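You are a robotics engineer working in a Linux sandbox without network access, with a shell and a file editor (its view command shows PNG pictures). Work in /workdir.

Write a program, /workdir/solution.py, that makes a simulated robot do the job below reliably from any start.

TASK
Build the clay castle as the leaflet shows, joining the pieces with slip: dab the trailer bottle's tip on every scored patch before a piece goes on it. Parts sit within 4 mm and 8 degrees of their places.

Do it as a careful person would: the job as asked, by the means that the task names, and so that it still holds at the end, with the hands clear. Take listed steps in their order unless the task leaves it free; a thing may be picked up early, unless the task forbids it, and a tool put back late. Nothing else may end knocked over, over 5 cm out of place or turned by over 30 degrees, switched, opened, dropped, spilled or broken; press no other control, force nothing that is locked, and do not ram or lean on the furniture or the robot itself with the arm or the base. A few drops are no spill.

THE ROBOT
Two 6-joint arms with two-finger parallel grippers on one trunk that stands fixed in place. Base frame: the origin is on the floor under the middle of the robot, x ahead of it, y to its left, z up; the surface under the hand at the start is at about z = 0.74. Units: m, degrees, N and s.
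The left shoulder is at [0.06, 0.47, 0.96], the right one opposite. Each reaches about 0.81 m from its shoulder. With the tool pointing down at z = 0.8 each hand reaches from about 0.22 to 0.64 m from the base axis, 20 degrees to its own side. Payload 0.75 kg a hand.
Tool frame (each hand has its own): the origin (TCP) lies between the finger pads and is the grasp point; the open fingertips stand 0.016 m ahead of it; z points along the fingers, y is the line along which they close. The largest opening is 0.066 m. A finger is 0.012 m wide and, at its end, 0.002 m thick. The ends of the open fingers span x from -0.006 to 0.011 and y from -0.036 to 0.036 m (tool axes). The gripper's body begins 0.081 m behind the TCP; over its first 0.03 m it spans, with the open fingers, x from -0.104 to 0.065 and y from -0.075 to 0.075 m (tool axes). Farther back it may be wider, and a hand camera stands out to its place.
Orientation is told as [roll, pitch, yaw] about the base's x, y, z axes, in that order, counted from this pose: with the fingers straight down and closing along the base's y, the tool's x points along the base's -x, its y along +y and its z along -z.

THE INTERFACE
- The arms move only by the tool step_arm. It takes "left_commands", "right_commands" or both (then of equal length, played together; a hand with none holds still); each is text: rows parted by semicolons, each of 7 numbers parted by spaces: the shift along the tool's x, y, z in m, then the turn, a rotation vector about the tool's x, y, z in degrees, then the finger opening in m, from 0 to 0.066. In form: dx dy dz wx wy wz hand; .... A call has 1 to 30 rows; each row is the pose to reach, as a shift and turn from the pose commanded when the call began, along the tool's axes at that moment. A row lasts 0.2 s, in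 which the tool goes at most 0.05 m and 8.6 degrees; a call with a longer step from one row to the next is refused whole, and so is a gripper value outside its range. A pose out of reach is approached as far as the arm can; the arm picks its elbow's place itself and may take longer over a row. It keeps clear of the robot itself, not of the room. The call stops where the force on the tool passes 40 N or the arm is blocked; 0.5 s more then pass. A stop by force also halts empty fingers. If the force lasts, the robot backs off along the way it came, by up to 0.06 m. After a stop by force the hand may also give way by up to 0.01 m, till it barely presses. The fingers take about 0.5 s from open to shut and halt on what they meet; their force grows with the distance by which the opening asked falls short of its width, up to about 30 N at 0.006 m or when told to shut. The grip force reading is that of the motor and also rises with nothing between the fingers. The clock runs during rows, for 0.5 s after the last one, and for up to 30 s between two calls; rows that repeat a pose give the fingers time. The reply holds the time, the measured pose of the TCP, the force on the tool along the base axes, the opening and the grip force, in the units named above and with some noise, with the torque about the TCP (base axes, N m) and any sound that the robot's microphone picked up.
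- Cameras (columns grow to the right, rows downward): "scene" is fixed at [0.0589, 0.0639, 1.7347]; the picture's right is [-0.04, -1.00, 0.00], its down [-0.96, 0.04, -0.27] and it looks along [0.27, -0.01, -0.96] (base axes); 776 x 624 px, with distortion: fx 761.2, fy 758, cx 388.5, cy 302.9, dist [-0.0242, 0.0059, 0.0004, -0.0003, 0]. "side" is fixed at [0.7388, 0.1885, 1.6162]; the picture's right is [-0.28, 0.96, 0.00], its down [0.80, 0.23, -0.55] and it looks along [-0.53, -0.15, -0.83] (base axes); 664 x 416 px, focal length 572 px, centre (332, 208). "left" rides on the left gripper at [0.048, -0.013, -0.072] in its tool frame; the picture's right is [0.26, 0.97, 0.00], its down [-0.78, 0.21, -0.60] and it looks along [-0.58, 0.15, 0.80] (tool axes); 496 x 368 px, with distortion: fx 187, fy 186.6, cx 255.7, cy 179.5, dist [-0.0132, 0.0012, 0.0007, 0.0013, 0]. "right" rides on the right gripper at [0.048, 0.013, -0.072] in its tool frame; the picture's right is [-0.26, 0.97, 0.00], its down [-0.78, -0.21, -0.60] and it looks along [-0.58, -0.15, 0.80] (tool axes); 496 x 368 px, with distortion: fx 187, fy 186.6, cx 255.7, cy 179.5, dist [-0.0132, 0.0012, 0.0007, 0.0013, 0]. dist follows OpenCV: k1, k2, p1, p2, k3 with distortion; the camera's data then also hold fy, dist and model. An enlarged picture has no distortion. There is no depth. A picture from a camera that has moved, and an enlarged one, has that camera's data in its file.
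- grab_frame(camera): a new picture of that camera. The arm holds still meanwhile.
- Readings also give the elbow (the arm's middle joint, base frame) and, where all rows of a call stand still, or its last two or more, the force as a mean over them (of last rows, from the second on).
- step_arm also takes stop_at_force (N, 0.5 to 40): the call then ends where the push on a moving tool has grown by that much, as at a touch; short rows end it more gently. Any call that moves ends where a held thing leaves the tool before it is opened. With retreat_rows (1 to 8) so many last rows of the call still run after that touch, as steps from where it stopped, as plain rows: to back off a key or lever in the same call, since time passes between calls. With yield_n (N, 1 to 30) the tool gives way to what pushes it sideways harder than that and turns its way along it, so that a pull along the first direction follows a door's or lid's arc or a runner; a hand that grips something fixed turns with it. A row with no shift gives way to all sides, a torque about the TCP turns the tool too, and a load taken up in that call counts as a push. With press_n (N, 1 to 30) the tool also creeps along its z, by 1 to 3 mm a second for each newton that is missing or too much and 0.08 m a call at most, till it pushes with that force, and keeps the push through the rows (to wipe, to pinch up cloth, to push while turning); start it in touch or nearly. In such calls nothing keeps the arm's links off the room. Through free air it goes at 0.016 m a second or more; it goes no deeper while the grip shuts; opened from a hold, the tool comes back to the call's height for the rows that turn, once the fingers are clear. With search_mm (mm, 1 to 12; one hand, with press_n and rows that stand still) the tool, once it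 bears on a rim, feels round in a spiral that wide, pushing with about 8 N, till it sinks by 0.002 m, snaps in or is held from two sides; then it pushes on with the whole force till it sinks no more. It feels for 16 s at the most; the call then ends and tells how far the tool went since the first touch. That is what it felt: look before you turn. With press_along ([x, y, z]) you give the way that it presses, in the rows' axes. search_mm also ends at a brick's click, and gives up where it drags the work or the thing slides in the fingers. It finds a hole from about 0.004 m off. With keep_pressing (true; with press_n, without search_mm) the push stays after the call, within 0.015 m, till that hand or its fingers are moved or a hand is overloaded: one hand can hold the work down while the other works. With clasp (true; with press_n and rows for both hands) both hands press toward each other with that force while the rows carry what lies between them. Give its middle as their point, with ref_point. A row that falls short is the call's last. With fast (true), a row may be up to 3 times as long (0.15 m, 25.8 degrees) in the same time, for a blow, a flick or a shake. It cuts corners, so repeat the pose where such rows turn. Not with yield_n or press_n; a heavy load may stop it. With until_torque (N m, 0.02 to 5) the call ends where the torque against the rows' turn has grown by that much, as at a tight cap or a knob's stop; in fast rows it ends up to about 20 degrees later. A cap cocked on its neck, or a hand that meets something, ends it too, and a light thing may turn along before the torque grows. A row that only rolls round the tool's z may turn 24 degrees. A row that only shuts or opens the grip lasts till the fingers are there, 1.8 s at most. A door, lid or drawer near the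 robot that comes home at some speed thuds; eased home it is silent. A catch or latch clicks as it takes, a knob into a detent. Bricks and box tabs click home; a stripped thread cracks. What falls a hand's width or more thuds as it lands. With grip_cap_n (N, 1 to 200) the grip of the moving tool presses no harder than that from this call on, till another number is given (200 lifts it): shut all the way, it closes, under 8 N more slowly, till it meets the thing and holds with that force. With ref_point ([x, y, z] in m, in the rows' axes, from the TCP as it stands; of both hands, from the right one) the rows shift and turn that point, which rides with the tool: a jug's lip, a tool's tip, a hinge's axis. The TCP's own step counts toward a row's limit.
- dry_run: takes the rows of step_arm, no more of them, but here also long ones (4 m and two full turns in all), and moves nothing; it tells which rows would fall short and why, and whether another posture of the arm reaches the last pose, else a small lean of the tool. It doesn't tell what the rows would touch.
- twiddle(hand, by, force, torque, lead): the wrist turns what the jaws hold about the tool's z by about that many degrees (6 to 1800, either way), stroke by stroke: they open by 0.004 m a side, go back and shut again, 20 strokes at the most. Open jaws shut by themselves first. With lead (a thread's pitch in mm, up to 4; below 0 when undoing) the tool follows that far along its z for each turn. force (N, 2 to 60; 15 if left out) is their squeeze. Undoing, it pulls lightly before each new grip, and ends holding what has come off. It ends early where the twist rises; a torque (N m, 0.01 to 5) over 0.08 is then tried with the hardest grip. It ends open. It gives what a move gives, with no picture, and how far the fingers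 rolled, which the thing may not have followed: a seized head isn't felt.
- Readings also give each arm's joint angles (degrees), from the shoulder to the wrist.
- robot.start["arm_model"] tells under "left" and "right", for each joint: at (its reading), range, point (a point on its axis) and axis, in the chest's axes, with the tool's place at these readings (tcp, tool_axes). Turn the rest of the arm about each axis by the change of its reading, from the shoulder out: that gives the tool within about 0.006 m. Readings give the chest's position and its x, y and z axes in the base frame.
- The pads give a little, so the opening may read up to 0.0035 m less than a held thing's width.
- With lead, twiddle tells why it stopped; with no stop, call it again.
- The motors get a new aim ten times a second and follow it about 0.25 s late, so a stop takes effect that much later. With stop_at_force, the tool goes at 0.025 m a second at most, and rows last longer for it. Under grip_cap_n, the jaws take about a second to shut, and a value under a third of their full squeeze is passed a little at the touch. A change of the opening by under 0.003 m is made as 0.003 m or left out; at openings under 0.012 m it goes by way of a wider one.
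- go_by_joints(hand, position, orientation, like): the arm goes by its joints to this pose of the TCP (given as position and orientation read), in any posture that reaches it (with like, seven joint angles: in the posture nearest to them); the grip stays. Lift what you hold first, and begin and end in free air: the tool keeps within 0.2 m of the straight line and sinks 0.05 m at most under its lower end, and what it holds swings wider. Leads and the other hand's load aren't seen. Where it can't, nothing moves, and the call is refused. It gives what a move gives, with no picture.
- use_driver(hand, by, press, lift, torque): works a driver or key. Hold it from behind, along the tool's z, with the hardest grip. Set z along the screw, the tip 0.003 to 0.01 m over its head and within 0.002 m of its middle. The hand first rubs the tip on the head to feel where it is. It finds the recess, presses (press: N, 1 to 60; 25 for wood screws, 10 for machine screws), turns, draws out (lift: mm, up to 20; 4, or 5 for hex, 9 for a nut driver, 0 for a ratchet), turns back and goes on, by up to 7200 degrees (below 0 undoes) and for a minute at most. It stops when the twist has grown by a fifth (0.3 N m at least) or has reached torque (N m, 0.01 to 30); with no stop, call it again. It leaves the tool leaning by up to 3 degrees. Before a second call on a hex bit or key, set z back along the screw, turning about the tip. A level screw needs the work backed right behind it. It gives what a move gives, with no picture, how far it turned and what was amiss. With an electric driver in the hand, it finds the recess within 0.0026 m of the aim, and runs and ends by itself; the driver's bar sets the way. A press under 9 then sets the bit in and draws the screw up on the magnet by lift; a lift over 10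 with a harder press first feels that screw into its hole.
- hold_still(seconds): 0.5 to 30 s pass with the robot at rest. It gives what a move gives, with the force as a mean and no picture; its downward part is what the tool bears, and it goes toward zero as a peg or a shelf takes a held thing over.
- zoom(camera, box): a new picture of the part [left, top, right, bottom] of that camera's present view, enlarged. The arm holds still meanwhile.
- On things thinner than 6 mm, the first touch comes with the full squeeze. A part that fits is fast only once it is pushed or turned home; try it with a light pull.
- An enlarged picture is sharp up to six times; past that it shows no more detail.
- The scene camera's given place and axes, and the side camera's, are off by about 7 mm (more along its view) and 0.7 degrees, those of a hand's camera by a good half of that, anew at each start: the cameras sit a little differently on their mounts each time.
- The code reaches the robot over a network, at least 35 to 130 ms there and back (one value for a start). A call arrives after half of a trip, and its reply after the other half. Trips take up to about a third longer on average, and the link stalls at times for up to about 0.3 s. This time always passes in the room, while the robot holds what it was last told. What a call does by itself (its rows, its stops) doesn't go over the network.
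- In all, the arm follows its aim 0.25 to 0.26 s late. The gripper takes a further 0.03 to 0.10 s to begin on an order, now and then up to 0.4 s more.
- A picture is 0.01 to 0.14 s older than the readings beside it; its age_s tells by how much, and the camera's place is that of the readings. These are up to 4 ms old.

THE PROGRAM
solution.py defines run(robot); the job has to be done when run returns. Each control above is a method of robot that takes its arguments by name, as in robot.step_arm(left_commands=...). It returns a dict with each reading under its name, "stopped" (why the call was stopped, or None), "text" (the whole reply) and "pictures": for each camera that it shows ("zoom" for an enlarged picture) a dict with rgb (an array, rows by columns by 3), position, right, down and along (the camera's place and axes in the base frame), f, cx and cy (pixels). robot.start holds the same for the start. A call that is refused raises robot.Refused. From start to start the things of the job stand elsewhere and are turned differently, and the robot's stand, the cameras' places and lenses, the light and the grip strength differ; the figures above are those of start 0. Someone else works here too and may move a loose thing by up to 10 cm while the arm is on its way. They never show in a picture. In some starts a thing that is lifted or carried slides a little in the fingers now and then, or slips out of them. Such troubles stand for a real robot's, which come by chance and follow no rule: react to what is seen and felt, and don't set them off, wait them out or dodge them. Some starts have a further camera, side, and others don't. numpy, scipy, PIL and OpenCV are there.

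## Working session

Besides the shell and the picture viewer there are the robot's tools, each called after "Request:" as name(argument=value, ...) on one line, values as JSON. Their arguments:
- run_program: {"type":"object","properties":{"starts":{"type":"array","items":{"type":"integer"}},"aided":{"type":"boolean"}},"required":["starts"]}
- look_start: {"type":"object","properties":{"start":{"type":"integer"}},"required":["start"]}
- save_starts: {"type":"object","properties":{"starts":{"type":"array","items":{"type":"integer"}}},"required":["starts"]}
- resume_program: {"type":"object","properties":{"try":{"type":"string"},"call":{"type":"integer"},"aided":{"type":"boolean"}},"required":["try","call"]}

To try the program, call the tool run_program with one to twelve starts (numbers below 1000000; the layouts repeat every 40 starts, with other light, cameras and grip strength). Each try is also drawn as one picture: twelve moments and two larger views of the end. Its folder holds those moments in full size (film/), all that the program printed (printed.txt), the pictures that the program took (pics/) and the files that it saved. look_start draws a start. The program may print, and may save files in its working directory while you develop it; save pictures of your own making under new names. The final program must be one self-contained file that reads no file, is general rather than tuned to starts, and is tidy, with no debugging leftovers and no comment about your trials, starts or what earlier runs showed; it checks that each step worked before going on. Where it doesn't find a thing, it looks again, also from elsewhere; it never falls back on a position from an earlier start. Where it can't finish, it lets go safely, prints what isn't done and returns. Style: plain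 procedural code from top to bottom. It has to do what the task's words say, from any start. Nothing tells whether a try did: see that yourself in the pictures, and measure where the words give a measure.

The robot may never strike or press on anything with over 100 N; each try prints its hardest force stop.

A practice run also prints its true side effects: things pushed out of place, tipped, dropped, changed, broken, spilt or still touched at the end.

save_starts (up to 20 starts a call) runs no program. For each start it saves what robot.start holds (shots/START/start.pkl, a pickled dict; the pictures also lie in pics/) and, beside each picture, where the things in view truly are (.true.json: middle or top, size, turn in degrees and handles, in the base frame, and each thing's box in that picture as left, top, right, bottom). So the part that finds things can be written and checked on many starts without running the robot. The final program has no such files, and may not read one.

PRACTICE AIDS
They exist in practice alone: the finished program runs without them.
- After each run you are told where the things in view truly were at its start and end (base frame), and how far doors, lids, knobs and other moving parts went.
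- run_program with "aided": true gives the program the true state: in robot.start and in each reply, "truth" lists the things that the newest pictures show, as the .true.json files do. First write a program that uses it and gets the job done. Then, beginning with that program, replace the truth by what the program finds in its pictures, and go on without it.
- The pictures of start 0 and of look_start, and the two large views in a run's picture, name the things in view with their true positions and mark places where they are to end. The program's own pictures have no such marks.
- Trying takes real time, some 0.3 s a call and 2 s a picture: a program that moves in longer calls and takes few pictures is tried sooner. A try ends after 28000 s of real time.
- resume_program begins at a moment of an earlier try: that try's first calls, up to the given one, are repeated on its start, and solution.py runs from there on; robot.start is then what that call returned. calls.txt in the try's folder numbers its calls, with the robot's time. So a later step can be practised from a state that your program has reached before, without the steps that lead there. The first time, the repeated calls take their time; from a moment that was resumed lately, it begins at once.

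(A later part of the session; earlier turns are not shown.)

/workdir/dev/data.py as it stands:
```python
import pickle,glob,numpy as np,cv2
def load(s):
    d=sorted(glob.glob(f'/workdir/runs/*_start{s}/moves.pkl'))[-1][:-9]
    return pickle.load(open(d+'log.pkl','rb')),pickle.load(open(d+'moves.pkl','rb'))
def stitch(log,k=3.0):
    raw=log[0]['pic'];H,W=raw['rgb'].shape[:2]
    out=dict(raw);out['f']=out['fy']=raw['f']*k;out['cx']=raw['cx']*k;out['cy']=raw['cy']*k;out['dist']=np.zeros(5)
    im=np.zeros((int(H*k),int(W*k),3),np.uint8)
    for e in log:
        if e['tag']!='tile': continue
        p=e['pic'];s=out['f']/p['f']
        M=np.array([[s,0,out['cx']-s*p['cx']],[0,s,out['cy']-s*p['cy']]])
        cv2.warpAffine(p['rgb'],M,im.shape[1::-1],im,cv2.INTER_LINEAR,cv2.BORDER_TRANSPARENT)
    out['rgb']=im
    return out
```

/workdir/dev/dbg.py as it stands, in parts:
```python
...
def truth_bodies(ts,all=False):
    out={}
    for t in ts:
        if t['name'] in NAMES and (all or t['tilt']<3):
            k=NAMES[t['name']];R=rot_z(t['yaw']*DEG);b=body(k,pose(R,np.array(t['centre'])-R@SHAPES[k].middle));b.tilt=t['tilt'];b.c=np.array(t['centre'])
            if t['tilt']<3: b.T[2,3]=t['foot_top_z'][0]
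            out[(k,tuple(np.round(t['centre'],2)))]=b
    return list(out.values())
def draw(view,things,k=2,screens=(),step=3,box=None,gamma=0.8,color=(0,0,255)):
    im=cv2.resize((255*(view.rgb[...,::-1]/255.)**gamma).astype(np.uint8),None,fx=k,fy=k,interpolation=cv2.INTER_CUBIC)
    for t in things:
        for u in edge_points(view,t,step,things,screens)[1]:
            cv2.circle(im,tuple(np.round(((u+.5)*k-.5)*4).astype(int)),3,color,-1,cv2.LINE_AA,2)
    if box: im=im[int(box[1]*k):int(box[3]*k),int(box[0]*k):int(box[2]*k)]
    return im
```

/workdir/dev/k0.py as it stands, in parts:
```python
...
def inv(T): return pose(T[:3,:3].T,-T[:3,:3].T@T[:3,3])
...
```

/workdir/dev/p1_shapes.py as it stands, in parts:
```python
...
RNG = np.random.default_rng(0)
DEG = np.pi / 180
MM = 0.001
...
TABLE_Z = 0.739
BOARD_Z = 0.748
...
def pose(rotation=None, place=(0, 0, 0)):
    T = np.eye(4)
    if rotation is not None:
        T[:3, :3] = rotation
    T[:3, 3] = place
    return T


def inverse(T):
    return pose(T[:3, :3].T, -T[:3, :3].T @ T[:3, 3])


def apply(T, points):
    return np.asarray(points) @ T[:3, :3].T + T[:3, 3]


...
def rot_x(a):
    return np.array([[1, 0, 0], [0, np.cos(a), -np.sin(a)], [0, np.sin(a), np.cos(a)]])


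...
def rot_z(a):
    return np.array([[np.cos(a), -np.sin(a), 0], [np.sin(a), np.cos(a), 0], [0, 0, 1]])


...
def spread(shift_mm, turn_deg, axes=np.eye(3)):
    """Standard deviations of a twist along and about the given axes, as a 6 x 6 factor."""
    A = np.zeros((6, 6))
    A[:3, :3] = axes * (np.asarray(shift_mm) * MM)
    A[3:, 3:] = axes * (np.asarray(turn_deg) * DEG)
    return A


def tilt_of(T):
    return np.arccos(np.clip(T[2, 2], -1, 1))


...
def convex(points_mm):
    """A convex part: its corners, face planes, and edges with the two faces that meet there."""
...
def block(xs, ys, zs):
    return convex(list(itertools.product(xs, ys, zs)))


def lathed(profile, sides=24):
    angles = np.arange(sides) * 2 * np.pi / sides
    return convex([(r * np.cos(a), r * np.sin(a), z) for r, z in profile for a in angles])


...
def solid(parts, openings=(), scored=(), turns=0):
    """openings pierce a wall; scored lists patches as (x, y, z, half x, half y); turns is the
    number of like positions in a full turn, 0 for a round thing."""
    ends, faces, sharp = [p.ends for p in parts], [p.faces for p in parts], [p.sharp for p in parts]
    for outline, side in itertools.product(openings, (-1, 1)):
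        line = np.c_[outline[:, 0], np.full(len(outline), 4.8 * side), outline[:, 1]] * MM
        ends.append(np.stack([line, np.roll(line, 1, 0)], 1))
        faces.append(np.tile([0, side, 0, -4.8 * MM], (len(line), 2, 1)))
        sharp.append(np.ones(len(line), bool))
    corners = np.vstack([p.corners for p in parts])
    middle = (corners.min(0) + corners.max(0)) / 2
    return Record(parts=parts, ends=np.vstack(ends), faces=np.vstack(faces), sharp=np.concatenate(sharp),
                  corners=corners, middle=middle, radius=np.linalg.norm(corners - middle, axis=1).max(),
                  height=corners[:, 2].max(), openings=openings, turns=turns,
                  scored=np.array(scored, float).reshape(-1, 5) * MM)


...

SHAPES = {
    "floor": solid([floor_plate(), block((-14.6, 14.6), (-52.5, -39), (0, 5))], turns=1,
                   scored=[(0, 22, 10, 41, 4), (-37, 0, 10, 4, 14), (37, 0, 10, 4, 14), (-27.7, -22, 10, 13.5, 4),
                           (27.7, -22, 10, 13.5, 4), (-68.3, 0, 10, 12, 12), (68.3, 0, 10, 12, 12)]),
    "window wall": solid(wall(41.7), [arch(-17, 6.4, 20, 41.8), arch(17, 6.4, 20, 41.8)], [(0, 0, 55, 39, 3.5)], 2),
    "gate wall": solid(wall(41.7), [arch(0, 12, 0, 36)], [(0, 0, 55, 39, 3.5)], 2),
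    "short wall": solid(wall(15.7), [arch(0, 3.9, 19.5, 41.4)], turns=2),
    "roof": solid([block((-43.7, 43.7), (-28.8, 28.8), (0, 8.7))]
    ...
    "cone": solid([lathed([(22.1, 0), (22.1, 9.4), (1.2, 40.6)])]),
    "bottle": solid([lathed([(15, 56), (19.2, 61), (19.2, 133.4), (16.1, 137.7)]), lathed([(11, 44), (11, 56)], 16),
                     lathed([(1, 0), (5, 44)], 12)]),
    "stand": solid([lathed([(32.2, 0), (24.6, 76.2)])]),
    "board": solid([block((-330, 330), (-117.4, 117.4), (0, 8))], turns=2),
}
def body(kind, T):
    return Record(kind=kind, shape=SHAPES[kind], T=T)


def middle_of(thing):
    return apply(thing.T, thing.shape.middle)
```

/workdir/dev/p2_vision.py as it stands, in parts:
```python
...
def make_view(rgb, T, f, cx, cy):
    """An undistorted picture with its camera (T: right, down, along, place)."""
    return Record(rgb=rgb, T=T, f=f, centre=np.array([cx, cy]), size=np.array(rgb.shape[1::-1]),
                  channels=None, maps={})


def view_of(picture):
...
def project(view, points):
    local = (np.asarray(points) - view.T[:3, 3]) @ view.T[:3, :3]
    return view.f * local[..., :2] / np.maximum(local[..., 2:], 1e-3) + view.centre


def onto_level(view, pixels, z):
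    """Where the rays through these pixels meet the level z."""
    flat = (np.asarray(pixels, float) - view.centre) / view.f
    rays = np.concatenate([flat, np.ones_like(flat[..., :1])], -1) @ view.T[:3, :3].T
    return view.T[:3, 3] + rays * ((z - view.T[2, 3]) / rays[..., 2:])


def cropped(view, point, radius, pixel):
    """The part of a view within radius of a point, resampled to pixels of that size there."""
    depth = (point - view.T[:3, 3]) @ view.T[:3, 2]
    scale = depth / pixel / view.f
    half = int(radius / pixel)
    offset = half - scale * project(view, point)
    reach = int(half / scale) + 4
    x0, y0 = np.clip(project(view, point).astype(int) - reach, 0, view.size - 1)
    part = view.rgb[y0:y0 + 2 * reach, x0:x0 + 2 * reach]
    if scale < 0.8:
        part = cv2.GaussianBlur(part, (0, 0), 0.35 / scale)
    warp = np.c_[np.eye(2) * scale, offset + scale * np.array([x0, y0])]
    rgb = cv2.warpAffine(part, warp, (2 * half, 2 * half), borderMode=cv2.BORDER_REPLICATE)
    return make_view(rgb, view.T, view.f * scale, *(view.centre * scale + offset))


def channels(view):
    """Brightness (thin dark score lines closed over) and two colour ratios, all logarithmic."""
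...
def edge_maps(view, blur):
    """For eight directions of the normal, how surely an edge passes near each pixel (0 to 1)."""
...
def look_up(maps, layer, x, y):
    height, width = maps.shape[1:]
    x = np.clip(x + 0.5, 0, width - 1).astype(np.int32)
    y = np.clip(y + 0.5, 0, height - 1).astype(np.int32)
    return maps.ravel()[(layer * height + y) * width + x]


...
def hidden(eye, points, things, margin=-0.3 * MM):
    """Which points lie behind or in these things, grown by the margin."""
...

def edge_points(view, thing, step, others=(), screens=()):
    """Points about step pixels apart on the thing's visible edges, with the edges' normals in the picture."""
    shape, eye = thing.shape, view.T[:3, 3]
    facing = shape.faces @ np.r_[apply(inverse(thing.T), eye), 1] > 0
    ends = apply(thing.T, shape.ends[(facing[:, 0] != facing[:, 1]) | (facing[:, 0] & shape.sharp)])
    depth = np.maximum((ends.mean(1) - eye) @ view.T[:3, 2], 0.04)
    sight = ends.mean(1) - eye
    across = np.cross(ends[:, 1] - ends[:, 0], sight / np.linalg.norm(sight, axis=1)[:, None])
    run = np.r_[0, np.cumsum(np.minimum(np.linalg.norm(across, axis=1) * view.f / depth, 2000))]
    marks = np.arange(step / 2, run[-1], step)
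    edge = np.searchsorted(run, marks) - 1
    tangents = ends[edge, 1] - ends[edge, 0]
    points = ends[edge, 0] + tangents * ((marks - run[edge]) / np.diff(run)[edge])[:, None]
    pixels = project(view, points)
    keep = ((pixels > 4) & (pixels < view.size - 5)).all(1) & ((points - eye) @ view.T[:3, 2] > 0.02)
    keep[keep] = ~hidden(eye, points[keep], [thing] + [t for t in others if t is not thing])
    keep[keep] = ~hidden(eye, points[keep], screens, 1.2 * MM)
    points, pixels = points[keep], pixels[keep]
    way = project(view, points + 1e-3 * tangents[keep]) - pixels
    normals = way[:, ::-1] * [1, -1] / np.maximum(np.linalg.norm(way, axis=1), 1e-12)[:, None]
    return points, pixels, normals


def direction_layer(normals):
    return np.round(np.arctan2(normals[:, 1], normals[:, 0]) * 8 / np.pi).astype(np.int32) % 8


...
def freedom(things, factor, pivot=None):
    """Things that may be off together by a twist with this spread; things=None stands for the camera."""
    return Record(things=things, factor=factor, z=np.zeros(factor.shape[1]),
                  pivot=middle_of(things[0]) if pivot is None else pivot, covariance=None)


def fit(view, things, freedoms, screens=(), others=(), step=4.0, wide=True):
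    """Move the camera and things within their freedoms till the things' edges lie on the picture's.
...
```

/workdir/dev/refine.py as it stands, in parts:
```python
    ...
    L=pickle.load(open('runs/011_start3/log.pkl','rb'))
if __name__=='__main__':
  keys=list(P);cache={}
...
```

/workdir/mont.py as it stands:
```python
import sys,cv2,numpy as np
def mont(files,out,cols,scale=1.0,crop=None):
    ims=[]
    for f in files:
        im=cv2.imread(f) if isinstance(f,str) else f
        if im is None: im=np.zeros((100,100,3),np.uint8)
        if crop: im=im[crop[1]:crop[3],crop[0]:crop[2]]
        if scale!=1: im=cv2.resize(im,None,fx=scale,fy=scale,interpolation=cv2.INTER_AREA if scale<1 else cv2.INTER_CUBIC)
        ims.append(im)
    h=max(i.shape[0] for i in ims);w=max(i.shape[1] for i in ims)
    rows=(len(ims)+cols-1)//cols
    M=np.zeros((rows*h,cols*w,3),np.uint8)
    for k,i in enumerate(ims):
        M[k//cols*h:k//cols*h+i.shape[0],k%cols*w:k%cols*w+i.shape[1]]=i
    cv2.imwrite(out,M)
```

```bash
cd /workdir; cat > dev/p3_survey.py <<'EOF'


# ---------------------------------------------------------------- the table as the scene camera shows it

def plan_view(eye, low, high, pixel):
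    """An empty view from the eye straight down on the rectangle low..high of the board's level."""
    size = np.round((high - low)[::-1] / pixel).astype(int)
    centre = (high - eye[:2])[::-1] / pixel
    return make_view(np.zeros((size[1], size[0], 3), np.uint8), pose([[0, -1, 0], [-1, 0, 0], [0, 0, -1]], eye),
                     (eye[2] - BOARD_Z) / pixel, *centre)


def lens_of(view):
    return np.array([[view.f, 0, view.centre[0]], [0, view.f, view.centre[1]], [0, 0, 1]])


def paint(target, source, like=None):
    """Draw a view into another from the same place; with like, at that picture's exposure."""
    warp = lens_of(target) @ target.T[:3, :3].T @ source.T[:3, :3] @ np.linalg.inv(lens_of(source))
    size = tuple(int(n) for n in target.size)
    rgb = cv2.warpPerspective(source.rgb, warp, size, borderMode=cv2.BORDER_REPLICATE)
    inside = cv2.warpPerspective(np.full(source.rgb.shape[:2], 255, np.uint8), warp, size) == 255
    values = rgb[inside].astype(np.float32)
    if like is not None and len(values):
        values *= like[inside].mean(0) / np.maximum(values.mean(0), 1)
    target.rgb[inside if like is not None else slice(None)] = np.clip(values, 0, 255) if like is not None else rgb


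def find_board(picture):
    """The board's pose, from its outline in the whole scene picture."""
    view = plan_view(picture.T[:3, 3], np.array([0.0, -0.85]), np.array([0.85, 0.75]), 2.5 * MM)
    paint(view, picture)
    maps, best = edge_maps(view, 2), (0, None)
    for yaw in np.arange(-105, -74.9, 1.0) * DEG:
        board = body("board", pose(rot_z(yaw), (0.4, 0, TABLE_Z)))
        _, pixels, normals = edge_points(view, board, 8)
        places = np.array([(x, y, TABLE_Z) for x in np.arange(0.25, 0.6, 0.004) for y in np.arange(-0.3, 0.2, 0.004)])
        shifts = (project(view, places) - project(view, board.T[:3, 3])).astype(np.float32)
        score = look_up(maps, direction_layer(normals), pixels[:, 0] + shifts[:, :1], pixels[:, 1] + shifts[:, 1:])
        ends = np.abs(normals[:, 0]) > 0.7
        score = score[:, ends].mean(1) + score[:, ~ends].mean(1)
        best = max(best, (score.max(), pose(rot_z(yaw), places[score.argmax()])), key=lambda b: b[0])
    return body("board", best[1])


def tile_boxes(picture, points):
    """Boxes, each a third of the picture wide and high, that cover these points."""
    size = picture.size // 3
    pixels = project(picture, points)
    pixels = pixels[((pixels > 0) & (pixels < picture.size)).all(1)]
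    boxes = []
    while len(pixels):
        left = pixels[:, 0].min()
        top = pixels[pixels[:, 0] < left + size[0] - 16, 1].min()
        corner = np.clip(np.array([left, top], int) - 8, 0, picture.size - size)
        boxes.append([int(n) for n in (*corner, *(corner + size))])
        pixels = pixels[~((pixels >= corner) & (pixels <= corner + size)).all(1)]
    return boxes
EOF
cat >> dev/dbg.py <<'EOF'
def mosaic_of(s):
    log=load(s)[0];raw=view_of(log[0]['pic']);board=find_board(raw)
    c=board.T[:2,3];m=plan_view(raw.T[:3,3],c-[0.2,0.42],c+[0.32,0.56],0.6*MM);paint(m,raw);like=m.rgb.copy()
    for e in log:
        if e['tag']=='tile': paint(m,view_of(e['pic']),like)
    allt={}
    for e in log:
        for t in e['truth'] or []: allt[t['name'],tuple(np.round(t['centre'],2))]=t
    return m,board,list(allt.values())
EOF
cat > /tmp/t9.py <<'EOF'
exec(open('/workdir/dev/dbg.py').read())
TA=json.load(open('truth_all.json'))
ims=[]
for s in (9,19,35,8,24,28):
    t0=time.time();m,b,ts=mosaic_of(s)
    print(s,b.T[:2,3],[t['centre'] for t in ts if 'board' in t['name']],time.time()-t0)
    C=channels(m)
    ims+=[cv2.resize(draw(m,[b],1,step=15),None,fx=.4,fy=.4,interpolation=cv2.INTER_AREA),cv2.resize(cv2.cvtColor(np.clip(255+C[...,1]*220-30,0,255).astype(np.uint8),cv2.COLOR_GRAY2BGR),None,fx=.4,fy=.4,interpolation=cv2.INTER_AREA)]
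mont(ims[:8],'/tmp/a.png',2,1.0)
EOF
python3 /tmp/t9.py
```

```text
9 [0.462 0.048] [[0.465, 0.03, 0.744]] 0.8566319942474365
19 [ 0.47 -0.1 ] [[0.465, -0.12, 0.744]] 0.9618232250213623
35 [ 0.326 -0.172] [[0.315, -0.17, 0.744]] 0.8176867961883545
8 [ 0.458 -0.048] [[0.465, -0.052, 0.744]] 0.8671469688415527
24 [ 0.418 -0.028] [[0.415, -0.02, 0.744]] 0.8030540943145752
28 [ 0.374 -0.028] [[0.365, -0.02, 0.744]] 0.7855162620544434
```

View /tmp/a.png

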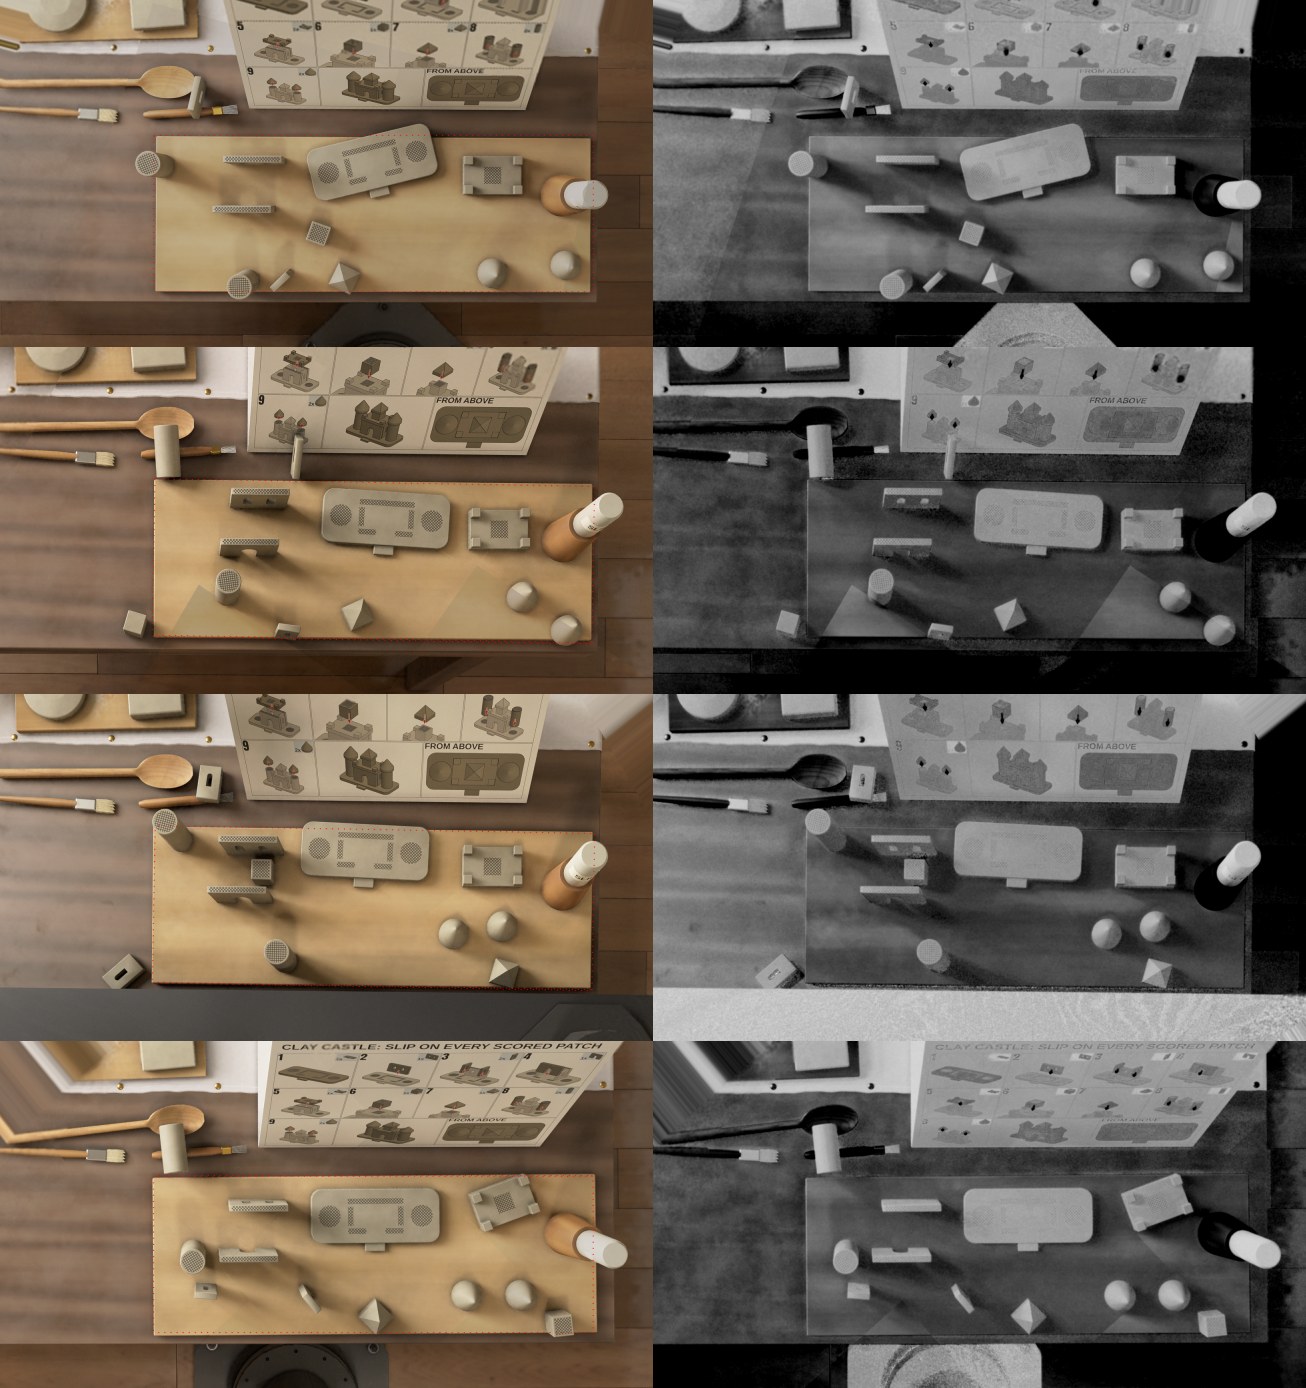

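```bash
cd /workdir; python3 - <<'EOF'
s=open('dev/p3_survey.py').read()
a=s.index("def paint(");b=s.index("def find_board")
s=s[:a]+'''def paint(target, source, like=None):
    """Draw a view into another from the same place; with like, at that picture's exposure."""
    warp = lens_of(target) @ target.T[:3, :3].T @ source.T[:3, :3] @ np.linalg.inv(lens_of(source))
    size = tuple(int(n) for n in target.size)
    rgb = cv2.warpPerspective(source.rgb, warp, size, borderMode=cv2.BORDER_REPLICATE)
    if like is None:
        target.rgb = rgb
        return
    inside = cv2.warpPerspective(np.full(source.rgb.shape[:2], 255, np.uint8), warp, size) == 255
    x, y, width, height = cv2.boundingRect(inside.astype(np.uint8))
    if width:
        part = np.s_[y:y + height, x:x + width]
        mask = inside[part][..., None]
        wanted, got = (cv2.blur(((image[part] + 1.0) * mask).astype(np.float32), (41, 41)) for image in (like, rgb))
        np.copyto(target.rgb[part], np.clip(rgb[part] * wanted / np.maximum(got, 1e-3), 0, 255), "unsafe", mask)


'''+s[b:]
s+='''

def silhouette(view, things):
    mask = np.zeros(view.size[::-1], np.uint8)
    for thing in things:
        for part in thing.shape.parts:
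            hull = cv2.convexHull(np.round(8 * project(view, apply(thing.T, part.corners))).astype(np.int32))
            cv2.fillConvexPoly(mask, hull, 1, shift=3)
    return mask


def grown(mask, pixels):
    return cv2.dilate(mask, cv2.getStructuringElement(cv2.MORPH_ELLIPSE, (2 * pixels + 1,) * 2))


def clay_map(view, board):
    """How much each pixel of a plan view has the clay's colour and not that of the wood around it (0 to 1)."""
    hue = cv2.GaussianBlur(channels(view)[..., 1], (0, 0), 1.0)
    on_board = hue[silhouette(view, [board]) > 0]
    wood, clay = np.percentile(on_board, [50, 94])
    width = int(0.1 * view.f / (view.T[2, 3] - BOARD_Z))
    around = cv2.morphologyEx(cv2.blur(hue, (9, 9)), cv2.MORPH_OPEN, np.ones((width // 4, width), np.uint8))
    around = np.where(silhouette(view, [board]) > 0, wood, np.maximum(around, wood))
    return np.clip((hue - around) / np.maximum(clay - around, 0.3 * (clay - wood)), 0, 1)


def ground_at(board, point, margin=0.0):
    inside = np.abs(apply(inverse(board.T), point)[:2]) < board.shape.corners.max(0)[:2] - margin
    return BOARD_Z if inside.all() else TABLE_Z


def resting(kind, R, view, pixel, board):
    """The thing turned by R with its middle at this pixel and its lowest corner on the ground."""
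    shape = SHAPES[kind]
    drop = -((shape.corners - shape.middle) @ R[2]).min()
    z = ground_at(board, onto_level(view, pixel, BOARD_Z + drop)) + drop
    return body(kind, pose(R, onto_level(view, pixel, z) - R @ shape.middle))


def attitudes(kind, tipped):
    """Turns that cover all the ways a thing can stand, or all the ways it can lie and lean."""
    shape = SHAPES[kind]
    if not tipped:
        count = int(2 * np.pi * max(shape.radius, 0.03) / (6 * MM) / shape.turns) if shape.turns else 1
        return [rot_z(2 * np.pi * k / count / max(shape.turns, 1)) for k in range(count)]
    box = kind not in ("roof", "spire", "cone", "bottle")
    tilts = np.arange(15, 46 if kind == "turret" else 91 if box else 181, 15)
    rolls = {0: [0], 2: [0, 25, 65, 90, 115, 155], 4: [0, 30, 60]}[shape.turns]
    return [rot_z(yaw * DEG) @ rot_x(tilt * DEG) @ rot_z(roll * DEG) for tilt in tilts for roll in rolls
            for yaw in np.arange(0, 180 if box and tilt == 90 else 360, 12)]


def seat_spread(thing, shift_mm, turn_deg):
    """How a thing can be off: along its support if it stands flat, else in any way."""
    if thing.flat:
        return spread([shift_mm, shift_mm, 0.15], [0.15, 0.15, turn_deg])
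    return spread([shift_mm] * 3, [turn_deg] * 3)


def candidates(survey, kind, seed, tipped):
    """The best fitting poses of one kind of thing near a pixel of the coarse plan."""
    coarse, shape = survey.coarse, SHAPES[kind]
    reach = int(0.7 * shape.radius / COARSE) + 4
    shifts = np.mgrid[-reach:reach + 1:2, -reach:reach + 1:2].reshape(2, -1).T.astype(np.float32)
    shifts = shifts[np.hypot(*shifts.T) <= reach]
    maps, rough = edge_maps(coarse, 2), []
    inner = shape.middle + 0.7 * (RNG.dirichlet(np.full(len(shape.corners), 1.5 / len(shape.corners)), 24)
                                  @ shape.corners - shape.middle)
    for R in attitudes(kind, tipped):
        thing = resting(kind, R, coarse, seed, survey.board)
        _, pixels, normals = edge_points(coarse, thing, max(4, 0.12 * shape.radius / COARSE), plain=True)
        if len(pixels) > 8:
            inside = project(coarse, apply(thing.T, inner)).astype(np.float32)
            score = look_up(maps, direction_layer(normals), pixels[:, 0] + shifts[:, :1],
                            pixels[:, 1] + shifts[:, 1:]).mean(1)
            if kind not in ("stand", "bottle"):
                score += 0.4 * look_up(survey.clay[None], 0, inside[:, 0] + shifts[:, :1],
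                                       inside[:, 1] + shifts[:, 1:]).mean(1)
            rough.append((score.max(), R, seed + shifts[score.argmax()]))
    found = []
    for _, R, pixel in sorted(rough, key=lambda r: -r[0])[:10 if tipped else 3 if kind == "floor" else 2]:
        thing = resting(kind, R, coarse, pixel, survey.board)
        thing.flat = not tipped
        judge(survey, thing, seat_spread(thing, 2.0, 6.0))
        found.append(thing)
    return found


def judge(survey, thing, factor):
    """Fit a thing to the fine plan and score it by its edges and by where the clay colour ends."""
    view = cropped(survey.fine, middle_of(thing), thing.shape.radius + 0.02, FINE)
    free = freedom([thing], factor)
    fit(view, [thing], [free], others=survey.things, step=3)
    mask = silhouette(survey.coarse, [thing])
    x, y, width, height = cv2.boundingRect(mask)
    part = np.s_[max(y - 6, 0):y + height + 6, max(x - 6, 0):x + width + 6]
    mask, clay, free_area = mask[part], survey.clay[part], survey.explained[part] == 0
    ring = (grown(mask, 4) > grown(mask, 1)) & free_area
    contrast = clay[mask > 0].sum() / max(mask.sum(), 1) - clay[ring].sum() / max(ring.sum(), 1)
    thing.score = thing.match * min(thing.seen / 25, 1) + 0.5 * contrast - 0.06 * (not thing.flat)
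'''
open('dev/p3_survey.py','w').write(s.replace("def plan_view","FINE, COARSE = 0.6 * MM, 1.2 * MM\n\n\ndef plan_view",1))
s=open('dev/p2_vision.py').read()
s=s.replace('''def edge_points(view, thing, step, others=(), screens=()):
    """Points about step pixels apart on the thing's visible edges, with the edges' normals in the picture."""''','''def edge_points(view, thing, step, others=(), screens=(), plain=False):
    """Points about step pixels apart on the thing's visible edges, with the edges' normals in the picture.

    plain leaves out the openings and takes nothing as hidden but what faces away."""''')
s=s.replace('''    ends = apply(thing.T, shape.ends[(facing[:, 0] != facing[:, 1]) | (facing[:, 0] & shape.sharp)])
''','''    drawn = (facing[:, 0] != facing[:, 1]) | (facing[:, 0] & shape.sharp)
    ends = apply(thing.T, shape.ends[drawn & ~(shape.pierced & (plain or not thing.known))])
''')
s=s.replace('''    keep[keep] = ~hidden(eye, points[keep], [thing] + [t for t in others if t is not thing])
    keep[keep] = ~hidden(eye, points[keep], screens, 1.2 * MM)
''','''    if not plain:
        keep[keep] = ~hidden(eye, points[keep], [thing] + [t for t in others if t is not thing])
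        keep[keep] = ~hidden(eye, points[keep], screens, 1.2 * MM)
''')
s=s.replace("def cropped(view, point, radius, pixel):","def cropped(view, point, radius, pixel):")
open('dev/p2_vision.py','w').write(s)
s=open('dev/p1_shapes.py').read()
s=s.replace('''    corners = np.vstack([p.corners for p in parts])
''','''    corners = np.vstack([p.corners for p in parts])
    pierced = np.arange(sum(len(e) for e in ends)) >= sum(len(p.ends) for p in parts)
''').replace("corners=corners, middle=middle, radius","corners=corners, pierced=pierced, middle=middle,\n                  radius")
s=s.replace("return Record(kind=kind, shape=SHAPES[kind], T=T)","return Record(kind=kind, shape=SHAPES[kind], T=T, flat=True, known=False)")
s=s.replace('''    "board":''','''    "leaflet": solid([convex([(x, y + d, z) for x in (-210, 210) for y, z in ((0, 0), (134, 265)) for d in (0, 4)])]),
    "board":''')
open('dev/p1_shapes.py','w').write(s)
EOF
cat > /tmp/t10.py <<'EOF'
exec(open('/workdir/dev/dbg.py').read())
ims=[]
for s in (9,19,35,24,28,22):
    m,b,ts=mosaic_of(s)
    cam=freedom(None,spread([7,7,10],[.6]*3),pivot=m.T[:3,3].copy())
    fit(m,[b],[freedom([b],spread([4,4,0],[0,0,1]))],step=6)
    print(s,fit(m,[b],[cam,freedom([b],spread([10,10,0],[0,0,1]))],step=4,wide=False),cam.z)
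    lf=body('leaflet',b.T@pose(None,(0.025,0.1535,0)))
    co=make_view(cv2.resize(m.rgb,None,fx=.5,fy=.5,interpolation=cv2.INTER_AREA),m.T,m.f/2,*((m.centre-.5)/2))
    print(fit(co,[lf],[freedom([lf],spread([6,15,0],[0,2,1.5]),pivot=lf.T[:3,3].copy())],step=4),tilt_of(lf.T)/DEG)
    cl=clay_map(co,b)
    im=draw(co,[b,lf],1,step=8);im[...,1]=np.maximum(im[...,1]*.6,cl*255)
    ims.append(cv2.resize(im,None,fx=.75,fy=.75,interpolation=cv2.INTER_AREA))
mont(ims,'/tmp/a.png',2,1.0)
EOF
python3 /tmp/t10.py
```

```text
9 0.68959147 [-0.383 -0.716  0.328  1.208 -0.794 -0.026]
0.8385188 1.2461033516083682
19 0.90314704 [-0.153  0.854 -0.553 -1.388 -0.205  0.25 ]
0.947229 0.5829063762633042
35 0.8102586 [ 0.093  0.016  0.088 -0.031  0.202 -0.001]
0.9144737 0.149969332426989
24 0.6536598 [ 0.124 -0.055  0.231  0.068  0.287 -0.005]
0.9978927 1.3779273742074358
28 0.3967988 [ 0.103 -0.091 -0.306  0.179  0.185  0.026]
0.86146605 3.953922579284151
22 0.8950638 [ 0.455 -0.027  0.664  0.171  1.064  0.044]
0.9136876 0.24965623336206394
```

View /tmp/a.png

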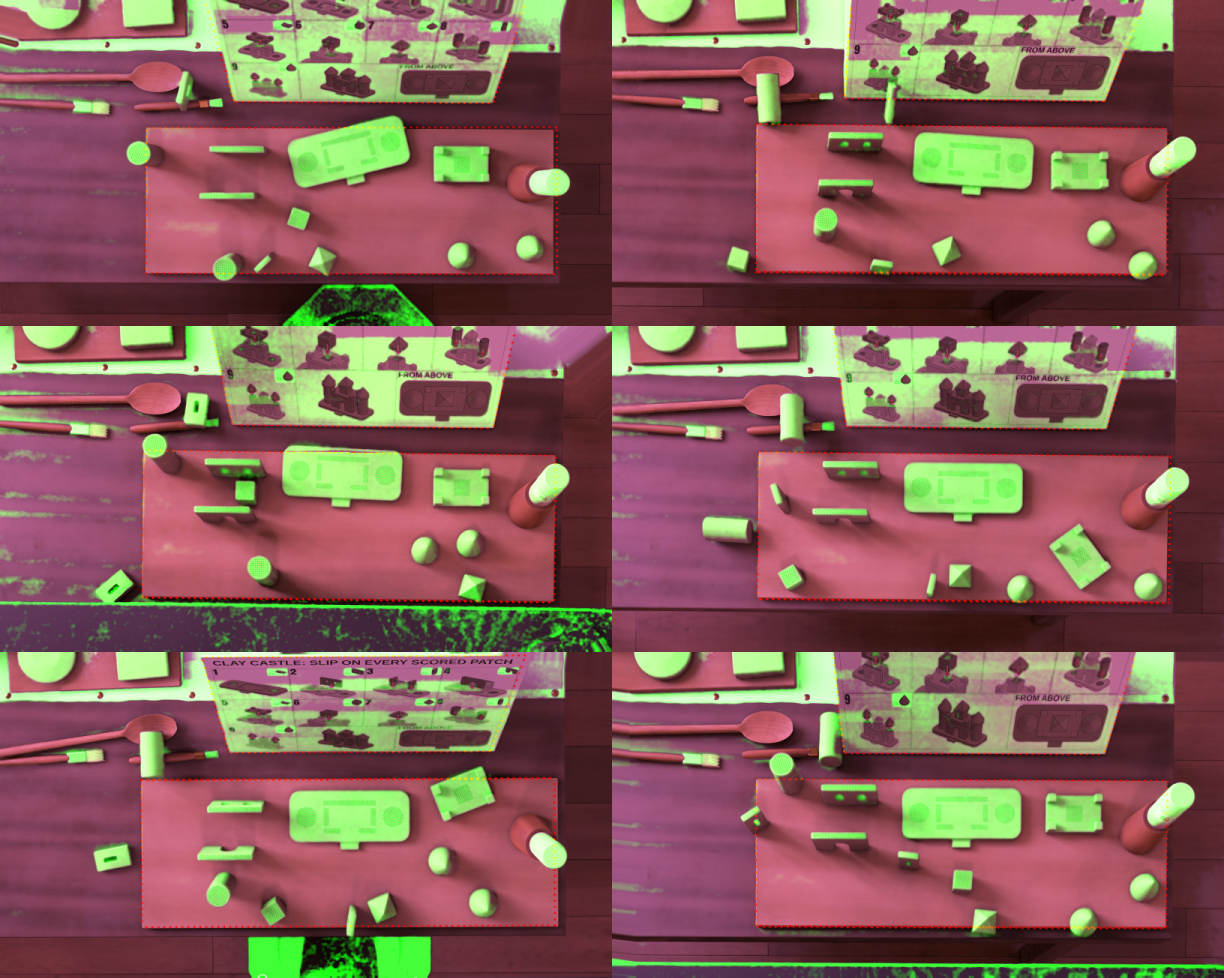

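```bash
cd /workdir; python3 - <<'EOF'
s=open('dev/p1_shapes.py').read()
a=s.index('    "bottle": solid(');b=s.index('    "leaflet"')
s=s[:a]+'''    "bottle": solid(bottle(0)),
    "stand": solid([lathed([(32.2, 0), (24.6, 76.2)])]),
    "bottle in stand": solid([lathed([(32.2, 0), (24.6, 76.2)])] + bottle(12)[:1]),
'''+s[b:]
s=s.replace('''SHAPES = {''','''def bottle(z):
    return [lathed([(15, z + 56), (19.2, z + 61), (19.2, z + 133.4), (16.1, z + 137.7)]),
            lathed([(11, z + 44), (11, z + 56)], 16), lathed([(1, z), (5, z + 44)], 12)]


SHAPES = {''')
open('dev/p1_shapes.py','w').write(s)
s=open('dev/p3_survey.py').read()
s=s.replace('''            if kind not in ("stand", "bottle"):''','''            if "stand" not in kind:''')
s=s.replace('''    thing.score = thing.match''','''    contrast = 0.7 if "stand" in thing.kind else contrast
    thing.score = thing.match''')
s+='''

def prepare_survey(fine, board, leaflet):
    small = cv2.resize(fine.rgb[:fine.size[1] // 2 * 2, :fine.size[0] // 2 * 2], None, fx=0.5, fy=0.5,
                       interpolation=cv2.INTER_AREA)
    coarse = make_view(small, fine.T, fine.f / 2, *((fine.centre - 0.5) / 2))
    worked = body("board", board.T)
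    worked.shape = solid([block((-520, 420), (-150, 225), (0, 9))])
    barred = grown(silhouette(coarse, [leaflet]), 2) | (1 - silhouette(coarse, [worked]))
    return Record(fine=fine, coarse=coarse, board=board, clay=clay_map(coarse, board), barred=barred,
                  explained=barred, things=[])


def accept(survey, thing):
    survey.things.append(thing)
    survey.explained = survey.explained | grown(silhouette(survey.coarse, [thing]), 2)


def seeds_of(survey):
    """Pixels in the clay-coloured areas that no thing explains yet, each with the size of its area."""
    mask = ((survey.clay > 0.5) & (survey.explained == 0)).astype(np.uint8)
    count, labels, stats, middles = cv2.connectedComponentsWithStats(cv2.morphologyEx(
        cv2.morphologyEx(mask, cv2.MORPH_CLOSE, np.ones((3, 3), np.uint8)), cv2.MORPH_OPEN, np.ones((4, 4), np.uint8)))
    seeds = []
    for label in range(1, count):
        area = stats[label, cv2.CC_STAT_AREA] * COARSE ** 2
        if area > 1.6e-4:
            seeds.append((middles[label], area))
            depth = cv2.distanceTransform((labels == label).astype(np.uint8), cv2.DIST_L2, 3)
            for _ in range(min(int(area / 12e-4), 4)):
                cv2.circle(depth, tuple(int(n) for n in seeds[-1][0]), int(max(depth.max(), 0.022 / COARSE)), 0, -1)
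                if depth.max() > 3:
                    seeds.append((np.array(cv2.minMaxLoc(depth)[3], float), area))
    return seeds


def detect(survey, missing):
    """Look for the missing kinds: first for clear cases that stand, then in any attitude. Gives the things found."""
    found, missing = [], list(missing)
    for tipped, enough in ((False, 1.1), (False, 1.0), (True, 0.85), (True, 0.65)):
        pool = []
        for seed, area in seeds_of(survey) if missing else ():
            for kind in set(missing):
                if area > 0.2 * SHAPES[kind].radius ** 2:
                    pool += candidates(survey, kind, seed, False)
                    if tipped and kind not in ("floor", "stand", "bottle in stand"):
                        pool += candidates(survey, kind, seed, True)
        for thing in sorted(pool, key=lambda t: -t.score - 2 * t.shape.radius):
            mask = silhouette(survey.coarse, [thing]) > 0
            taken = (survey.explained > survey.barred)[mask].mean() if mask.any() else 1
            if thing.kind in missing and thing.score > enough and taken < 0.45:
                accept(survey, thing)
                missing.remove(thing.kind)
                found.append(thing)
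    return found
'''
open('dev/p3_survey.py','w').write(s)
EOF
cat > /tmp/t11.py <<'EOF'
exec(open('/workdir/dev/dbg.py').read())
def first(s):
    m,b,ts=mosaic_of(s);t0=time.time()
    for k in (1,.5): mb=fit(m,[b],[freedom(None,k*spread([7,7,10],[.5,.5,.7]),pivot=m.T[:3,3].copy())],step=5)
    lf=body('leaflet',b.T@pose(None,(0.025,0.1535,0)))
    v=cropped(m,middle_of(lf),0.35,1.5*MM)
    ml=fit(v,[lf],[freedom([lf],spread([6,15,0],[0,0,1.5]),pivot=lf.T[:3,3].copy())],step=4)
    sv=prepare_survey(m,b,lf)
    F=detect(sv,['floor','bottle in stand','window wall','window wall','short wall','short wall','roof','turret','spire','tower','tower','cone','cone'])
    TB=truth_bodies(ts,True);tb=[t for t in TB if t.kind=='board'][0];off=tb.c-middle_of(b);off[2]=0
    line='%d board %.2f leaf %.2f n=%d %.0fs '%(s,mb,ml,len(F),time.time()-t0)
    for f in F:
        k=f.kind.replace('bottle in ','');c=[t for t in TB if t.kind.replace('gate','window')==k]
        p=middle_of(f)+off
        if k=='stand': p[2]=0.786
        t=min(c,key=lambda t:np.linalg.norm(t.c-p));d=(p-t.c)*1000
        if np.linalg.norm(d)>6 or f.score<1.0 or not f.flat or t.tilt>2: line+='\n    %s %.2f d %s tilt %.0f/%.0f'%(k,f.score,d.round(0),tilt_of(f.T)/DEG,t.tilt)
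    print(line,flush=True)
    for f in F: f.known=False
    cv2.imwrite('/tmp/det%d.png'%s,draw(m,F,1,step=5))
    pickle.dump((b.T,lf.T,[(f.kind,f.T,f.flat) for f in F]),open('/tmp/det%d.pkl'%s,'wb'))
if __name__=='__main__':
    from multiprocessing import Pool
    Pool(2).map(first,[int(a) for a in sys.argv[1:]] or (4,9,19,35,0,2,6,8,11,12,16,20,22,24,27,28),1)
EOF
export OMP_NUM_THREADS=1 OPENBLAS_NUM_THREADS=1; time python3 /tmp/t11.py
```

```text
9 board 0.91 leaf 0.34 n=13 15s 
    short wall 0.89 d [ -41. -172.  -21.] tilt 89/0
4 board 0.94 leaf 0.35 n=13 17s 
    turret 1.10 d [ 3.  1. -1.] tilt 0/90
    short wall 1.20 d [-2.  1.  0.] tilt 91/90
19 board 0.94 leaf 0.39 n=13 29s 
    short wall 1.03 d [-60.  80.   6.] tilt 0/54
    window wall 1.22 d [12. -3. -1.] tilt 19/0
    tower 1.19 d [ 4. -3.  3.] tilt 71/69
    turret 1.14 d [8. 1. 3.] tilt 13/90
35 board 0.80 leaf 0.37 n=13 38s 
    short wall 1.26 d [-162.  -36.   28.] tilt 52/102
    short wall 1.22 d [ 2. -5.  6.] tilt 77/102
    window wall 1.00 d [ 3. -0. -1.] tilt 0/0
0 board 0.81 leaf 0.34 n=13 17s 
    short wall 1.00 d [ 6. -0. -1.] tilt 0/0
2 board 0.93 leaf 0.32 n=13 17s 
    turret 1.04 d [ 4.  1. -5.] tilt 0/22
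6 board 0.96 leaf 0.33 n=13 16s 
    turret 1.15 d [ 0. -0. -1.] tilt 33/34
8 board 0.71 leaf 0.43 n=13 21s 
    tower 1.24 d [ 2. -1. -3.] tilt 83/99
11 board 0.92 leaf 0.33 n=13 19s 
    tower 1.04 d [-0. -0. -0.] tilt 43/44
12 board 0.62 leaf 0.37 n=13 24s 
    floor 1.39 d [-9.  0. -0.] tilt 0/0
    stand 1.28 d [-8. -0.  0.] tilt 0/0
    roof 1.24 d [-8.  0. -1.] tilt 0/0
    cone 1.24 d [-8.  0. -1.] tilt 0/0
    turret 1.24 d [-8.  1. -0.] tilt 0/0
    cone 1.20 d [-8. -0. -1.] tilt 0/0
    window wall 1.11 d [-8.  0. -1.] tilt 0/0
    short wall 1.14 d [-8.  0. -1.] tilt 0/0
    spire 1.10 d [-8.  0. -0.] tilt 0/0
    window wall 1.04 d [-8.  0. -1.] tilt 0/0
    short wall 1.06 d [-8.  1. -1.] tilt 0/0
    tower 1.08 d [-7.  1. -1.] tilt 1/0
    tower 1.07 d [-9.  0. -0.] tilt 89/90
16 board 0.86 leaf 0.34 n=13 21s 
    tower 1.13 d [-0.  1. -2.] tilt 89/90
22 board 0.89 leaf 0.33 n=13 21s 
    window wall 1.04 d [ 9.  2. -1.] tilt 18/0
    tower 1.01 d [ 1.  0. -3.] tilt 91/93
20 board 0.91 leaf 0.37 n=13 23s 
    tower 1.04 d [ 1.  1. -3.] tilt 80/99
    tower 0.99 d [-0.  0. -0.] tilt 0/0
24 board 0.85 leaf 0.35 n=13 19s 
    tower 1.24 d [ 1.  1. -3.] tilt 87/91
    tower 1.16 d [-1. -0. -1.] tilt 89/90
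27 board 0.95 leaf 0.31 n=13 33s 
    short wall 1.14 d [-123. -127.   -9.] tilt 52/0
    tower 1.01 d [ 4. -2. -1.] tilt 90/91
    turret 0.98 d [ -90. -335.    7.] tilt 32/90
28 board 0.72 leaf 0.55 n=13 33s 
    tower 1.23 d [  0.   3. -11.] tilt 95/98
    short wall 1.22 d [-1.  0. -1.] tilt 90/90
real	3m19.698s
user	6m10.748s
sys	0m6.357s
```

```bash
cd /workdir; python3 -c "
import cv2
from mont import mont
mont([cv2.resize(cv2.imread('/tmp/det%d.png'%s)[:, 200:1100],None,fx=.6,fy=.6,interpolation=cv2.INTER_AREA) for s in (9,19,35,27,12,22)],'/tmp/a.png',3,1.0)"
```

```text
(no output)
```

View /tmp/a.png

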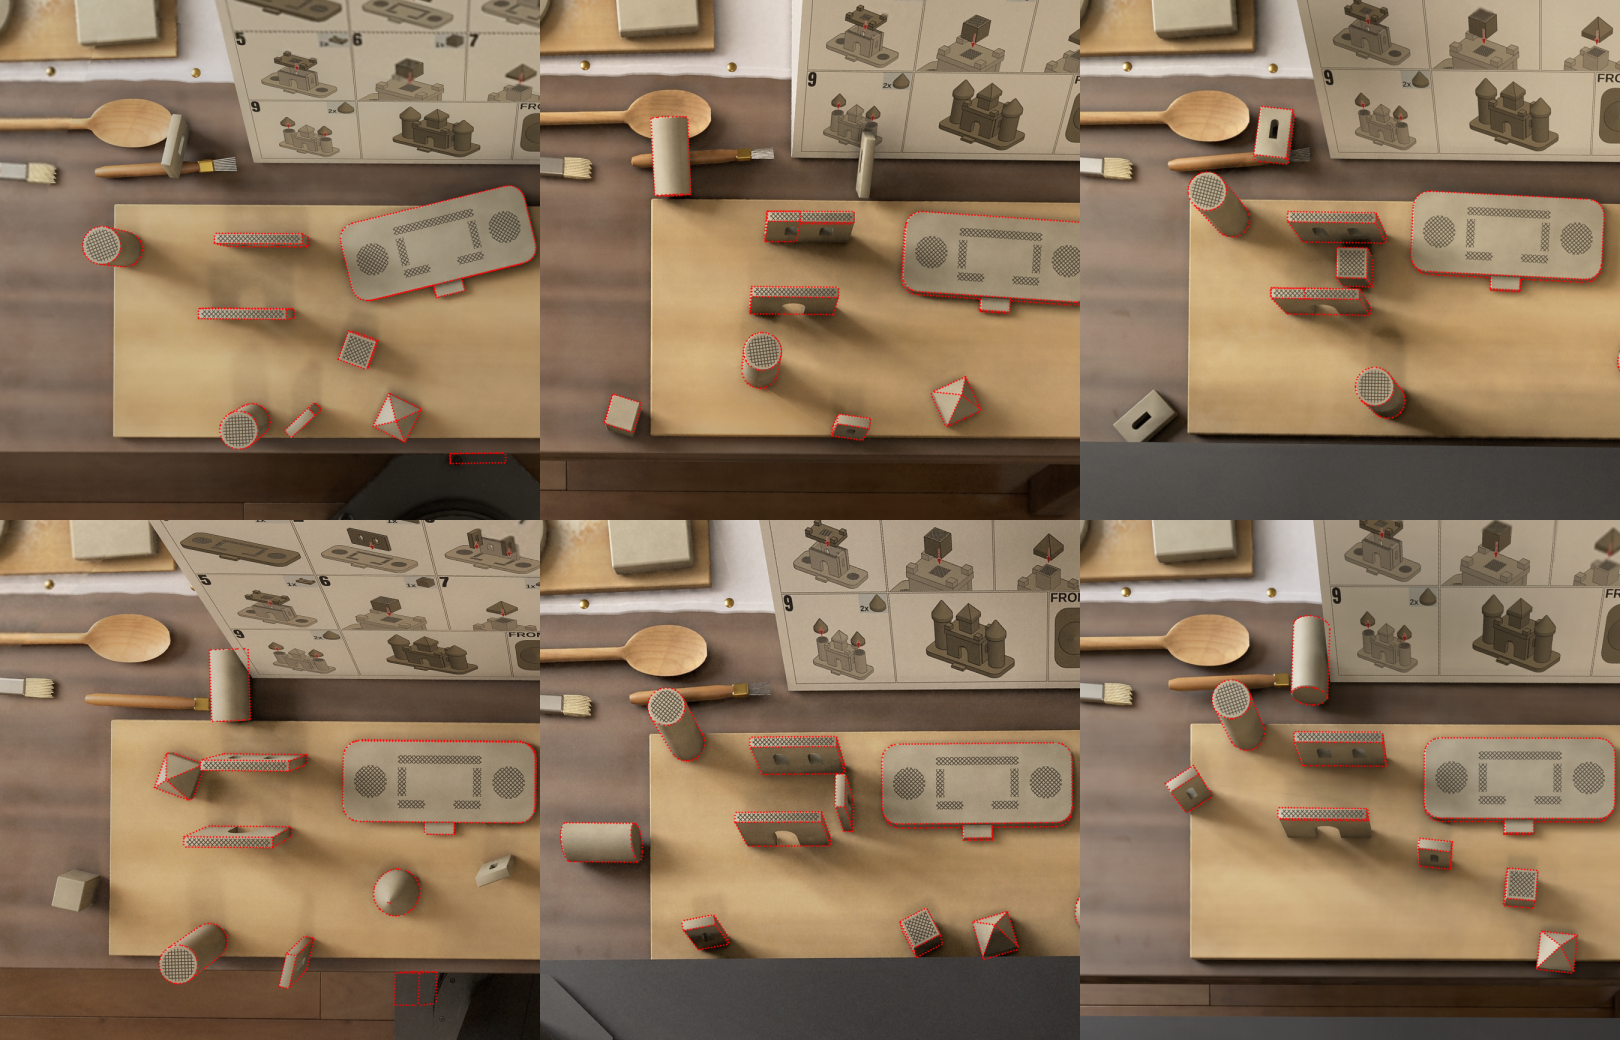

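```bash
cd /workdir; cat > /tmp/t12.py <<'EOF'
exec(open('/workdir/dev/dbg.py').read())
R=[]
for s in range(40):
    st=pickle.load(open(f'shots/{s}/start.pkl','rb'));raw=view_of(st['pictures']['scene'])
    v=plan_view(raw.T[:3,3],np.array([0.1,-0.3]),np.array([0.3,0.3]),1*MM);paint(v,raw)
    C=channels(v);dark=(C[...,2]>-0.12)&(C[...,1]>-0.15)&(C[...,0]<4.6)
    f=dark.mean(1)
    if f[-40:].mean()>0.85:
        k=np.argmax(np.cumsum((f-0.7)[::-1]));R.append((s,0.1+k*MM,*raw.T[[0,2],3]))
R=np.array(R);print(R[:,0].astype(int))
A=np.c_[np.ones(len(R)),(0.17-R[:,2])/(R[:,3]-0.83)];c=np.linalg.lstsq(A,R[:,1],rcond=None)[0];print(c,(R[:,1]-A@c).round(3))
EOF
python3 /tmp/t12.py
```

```text
[ 0  2  3  4  5  6 16 18 21 22 26 30 32 36 37]
[0.176 0.045] [-0.004  0.008  0.     0.008  0.01  -0.002  0.004  0.001 -0.004  0.014 -0.011 -0.002 -0.01   0.008 -0.02 ]
```

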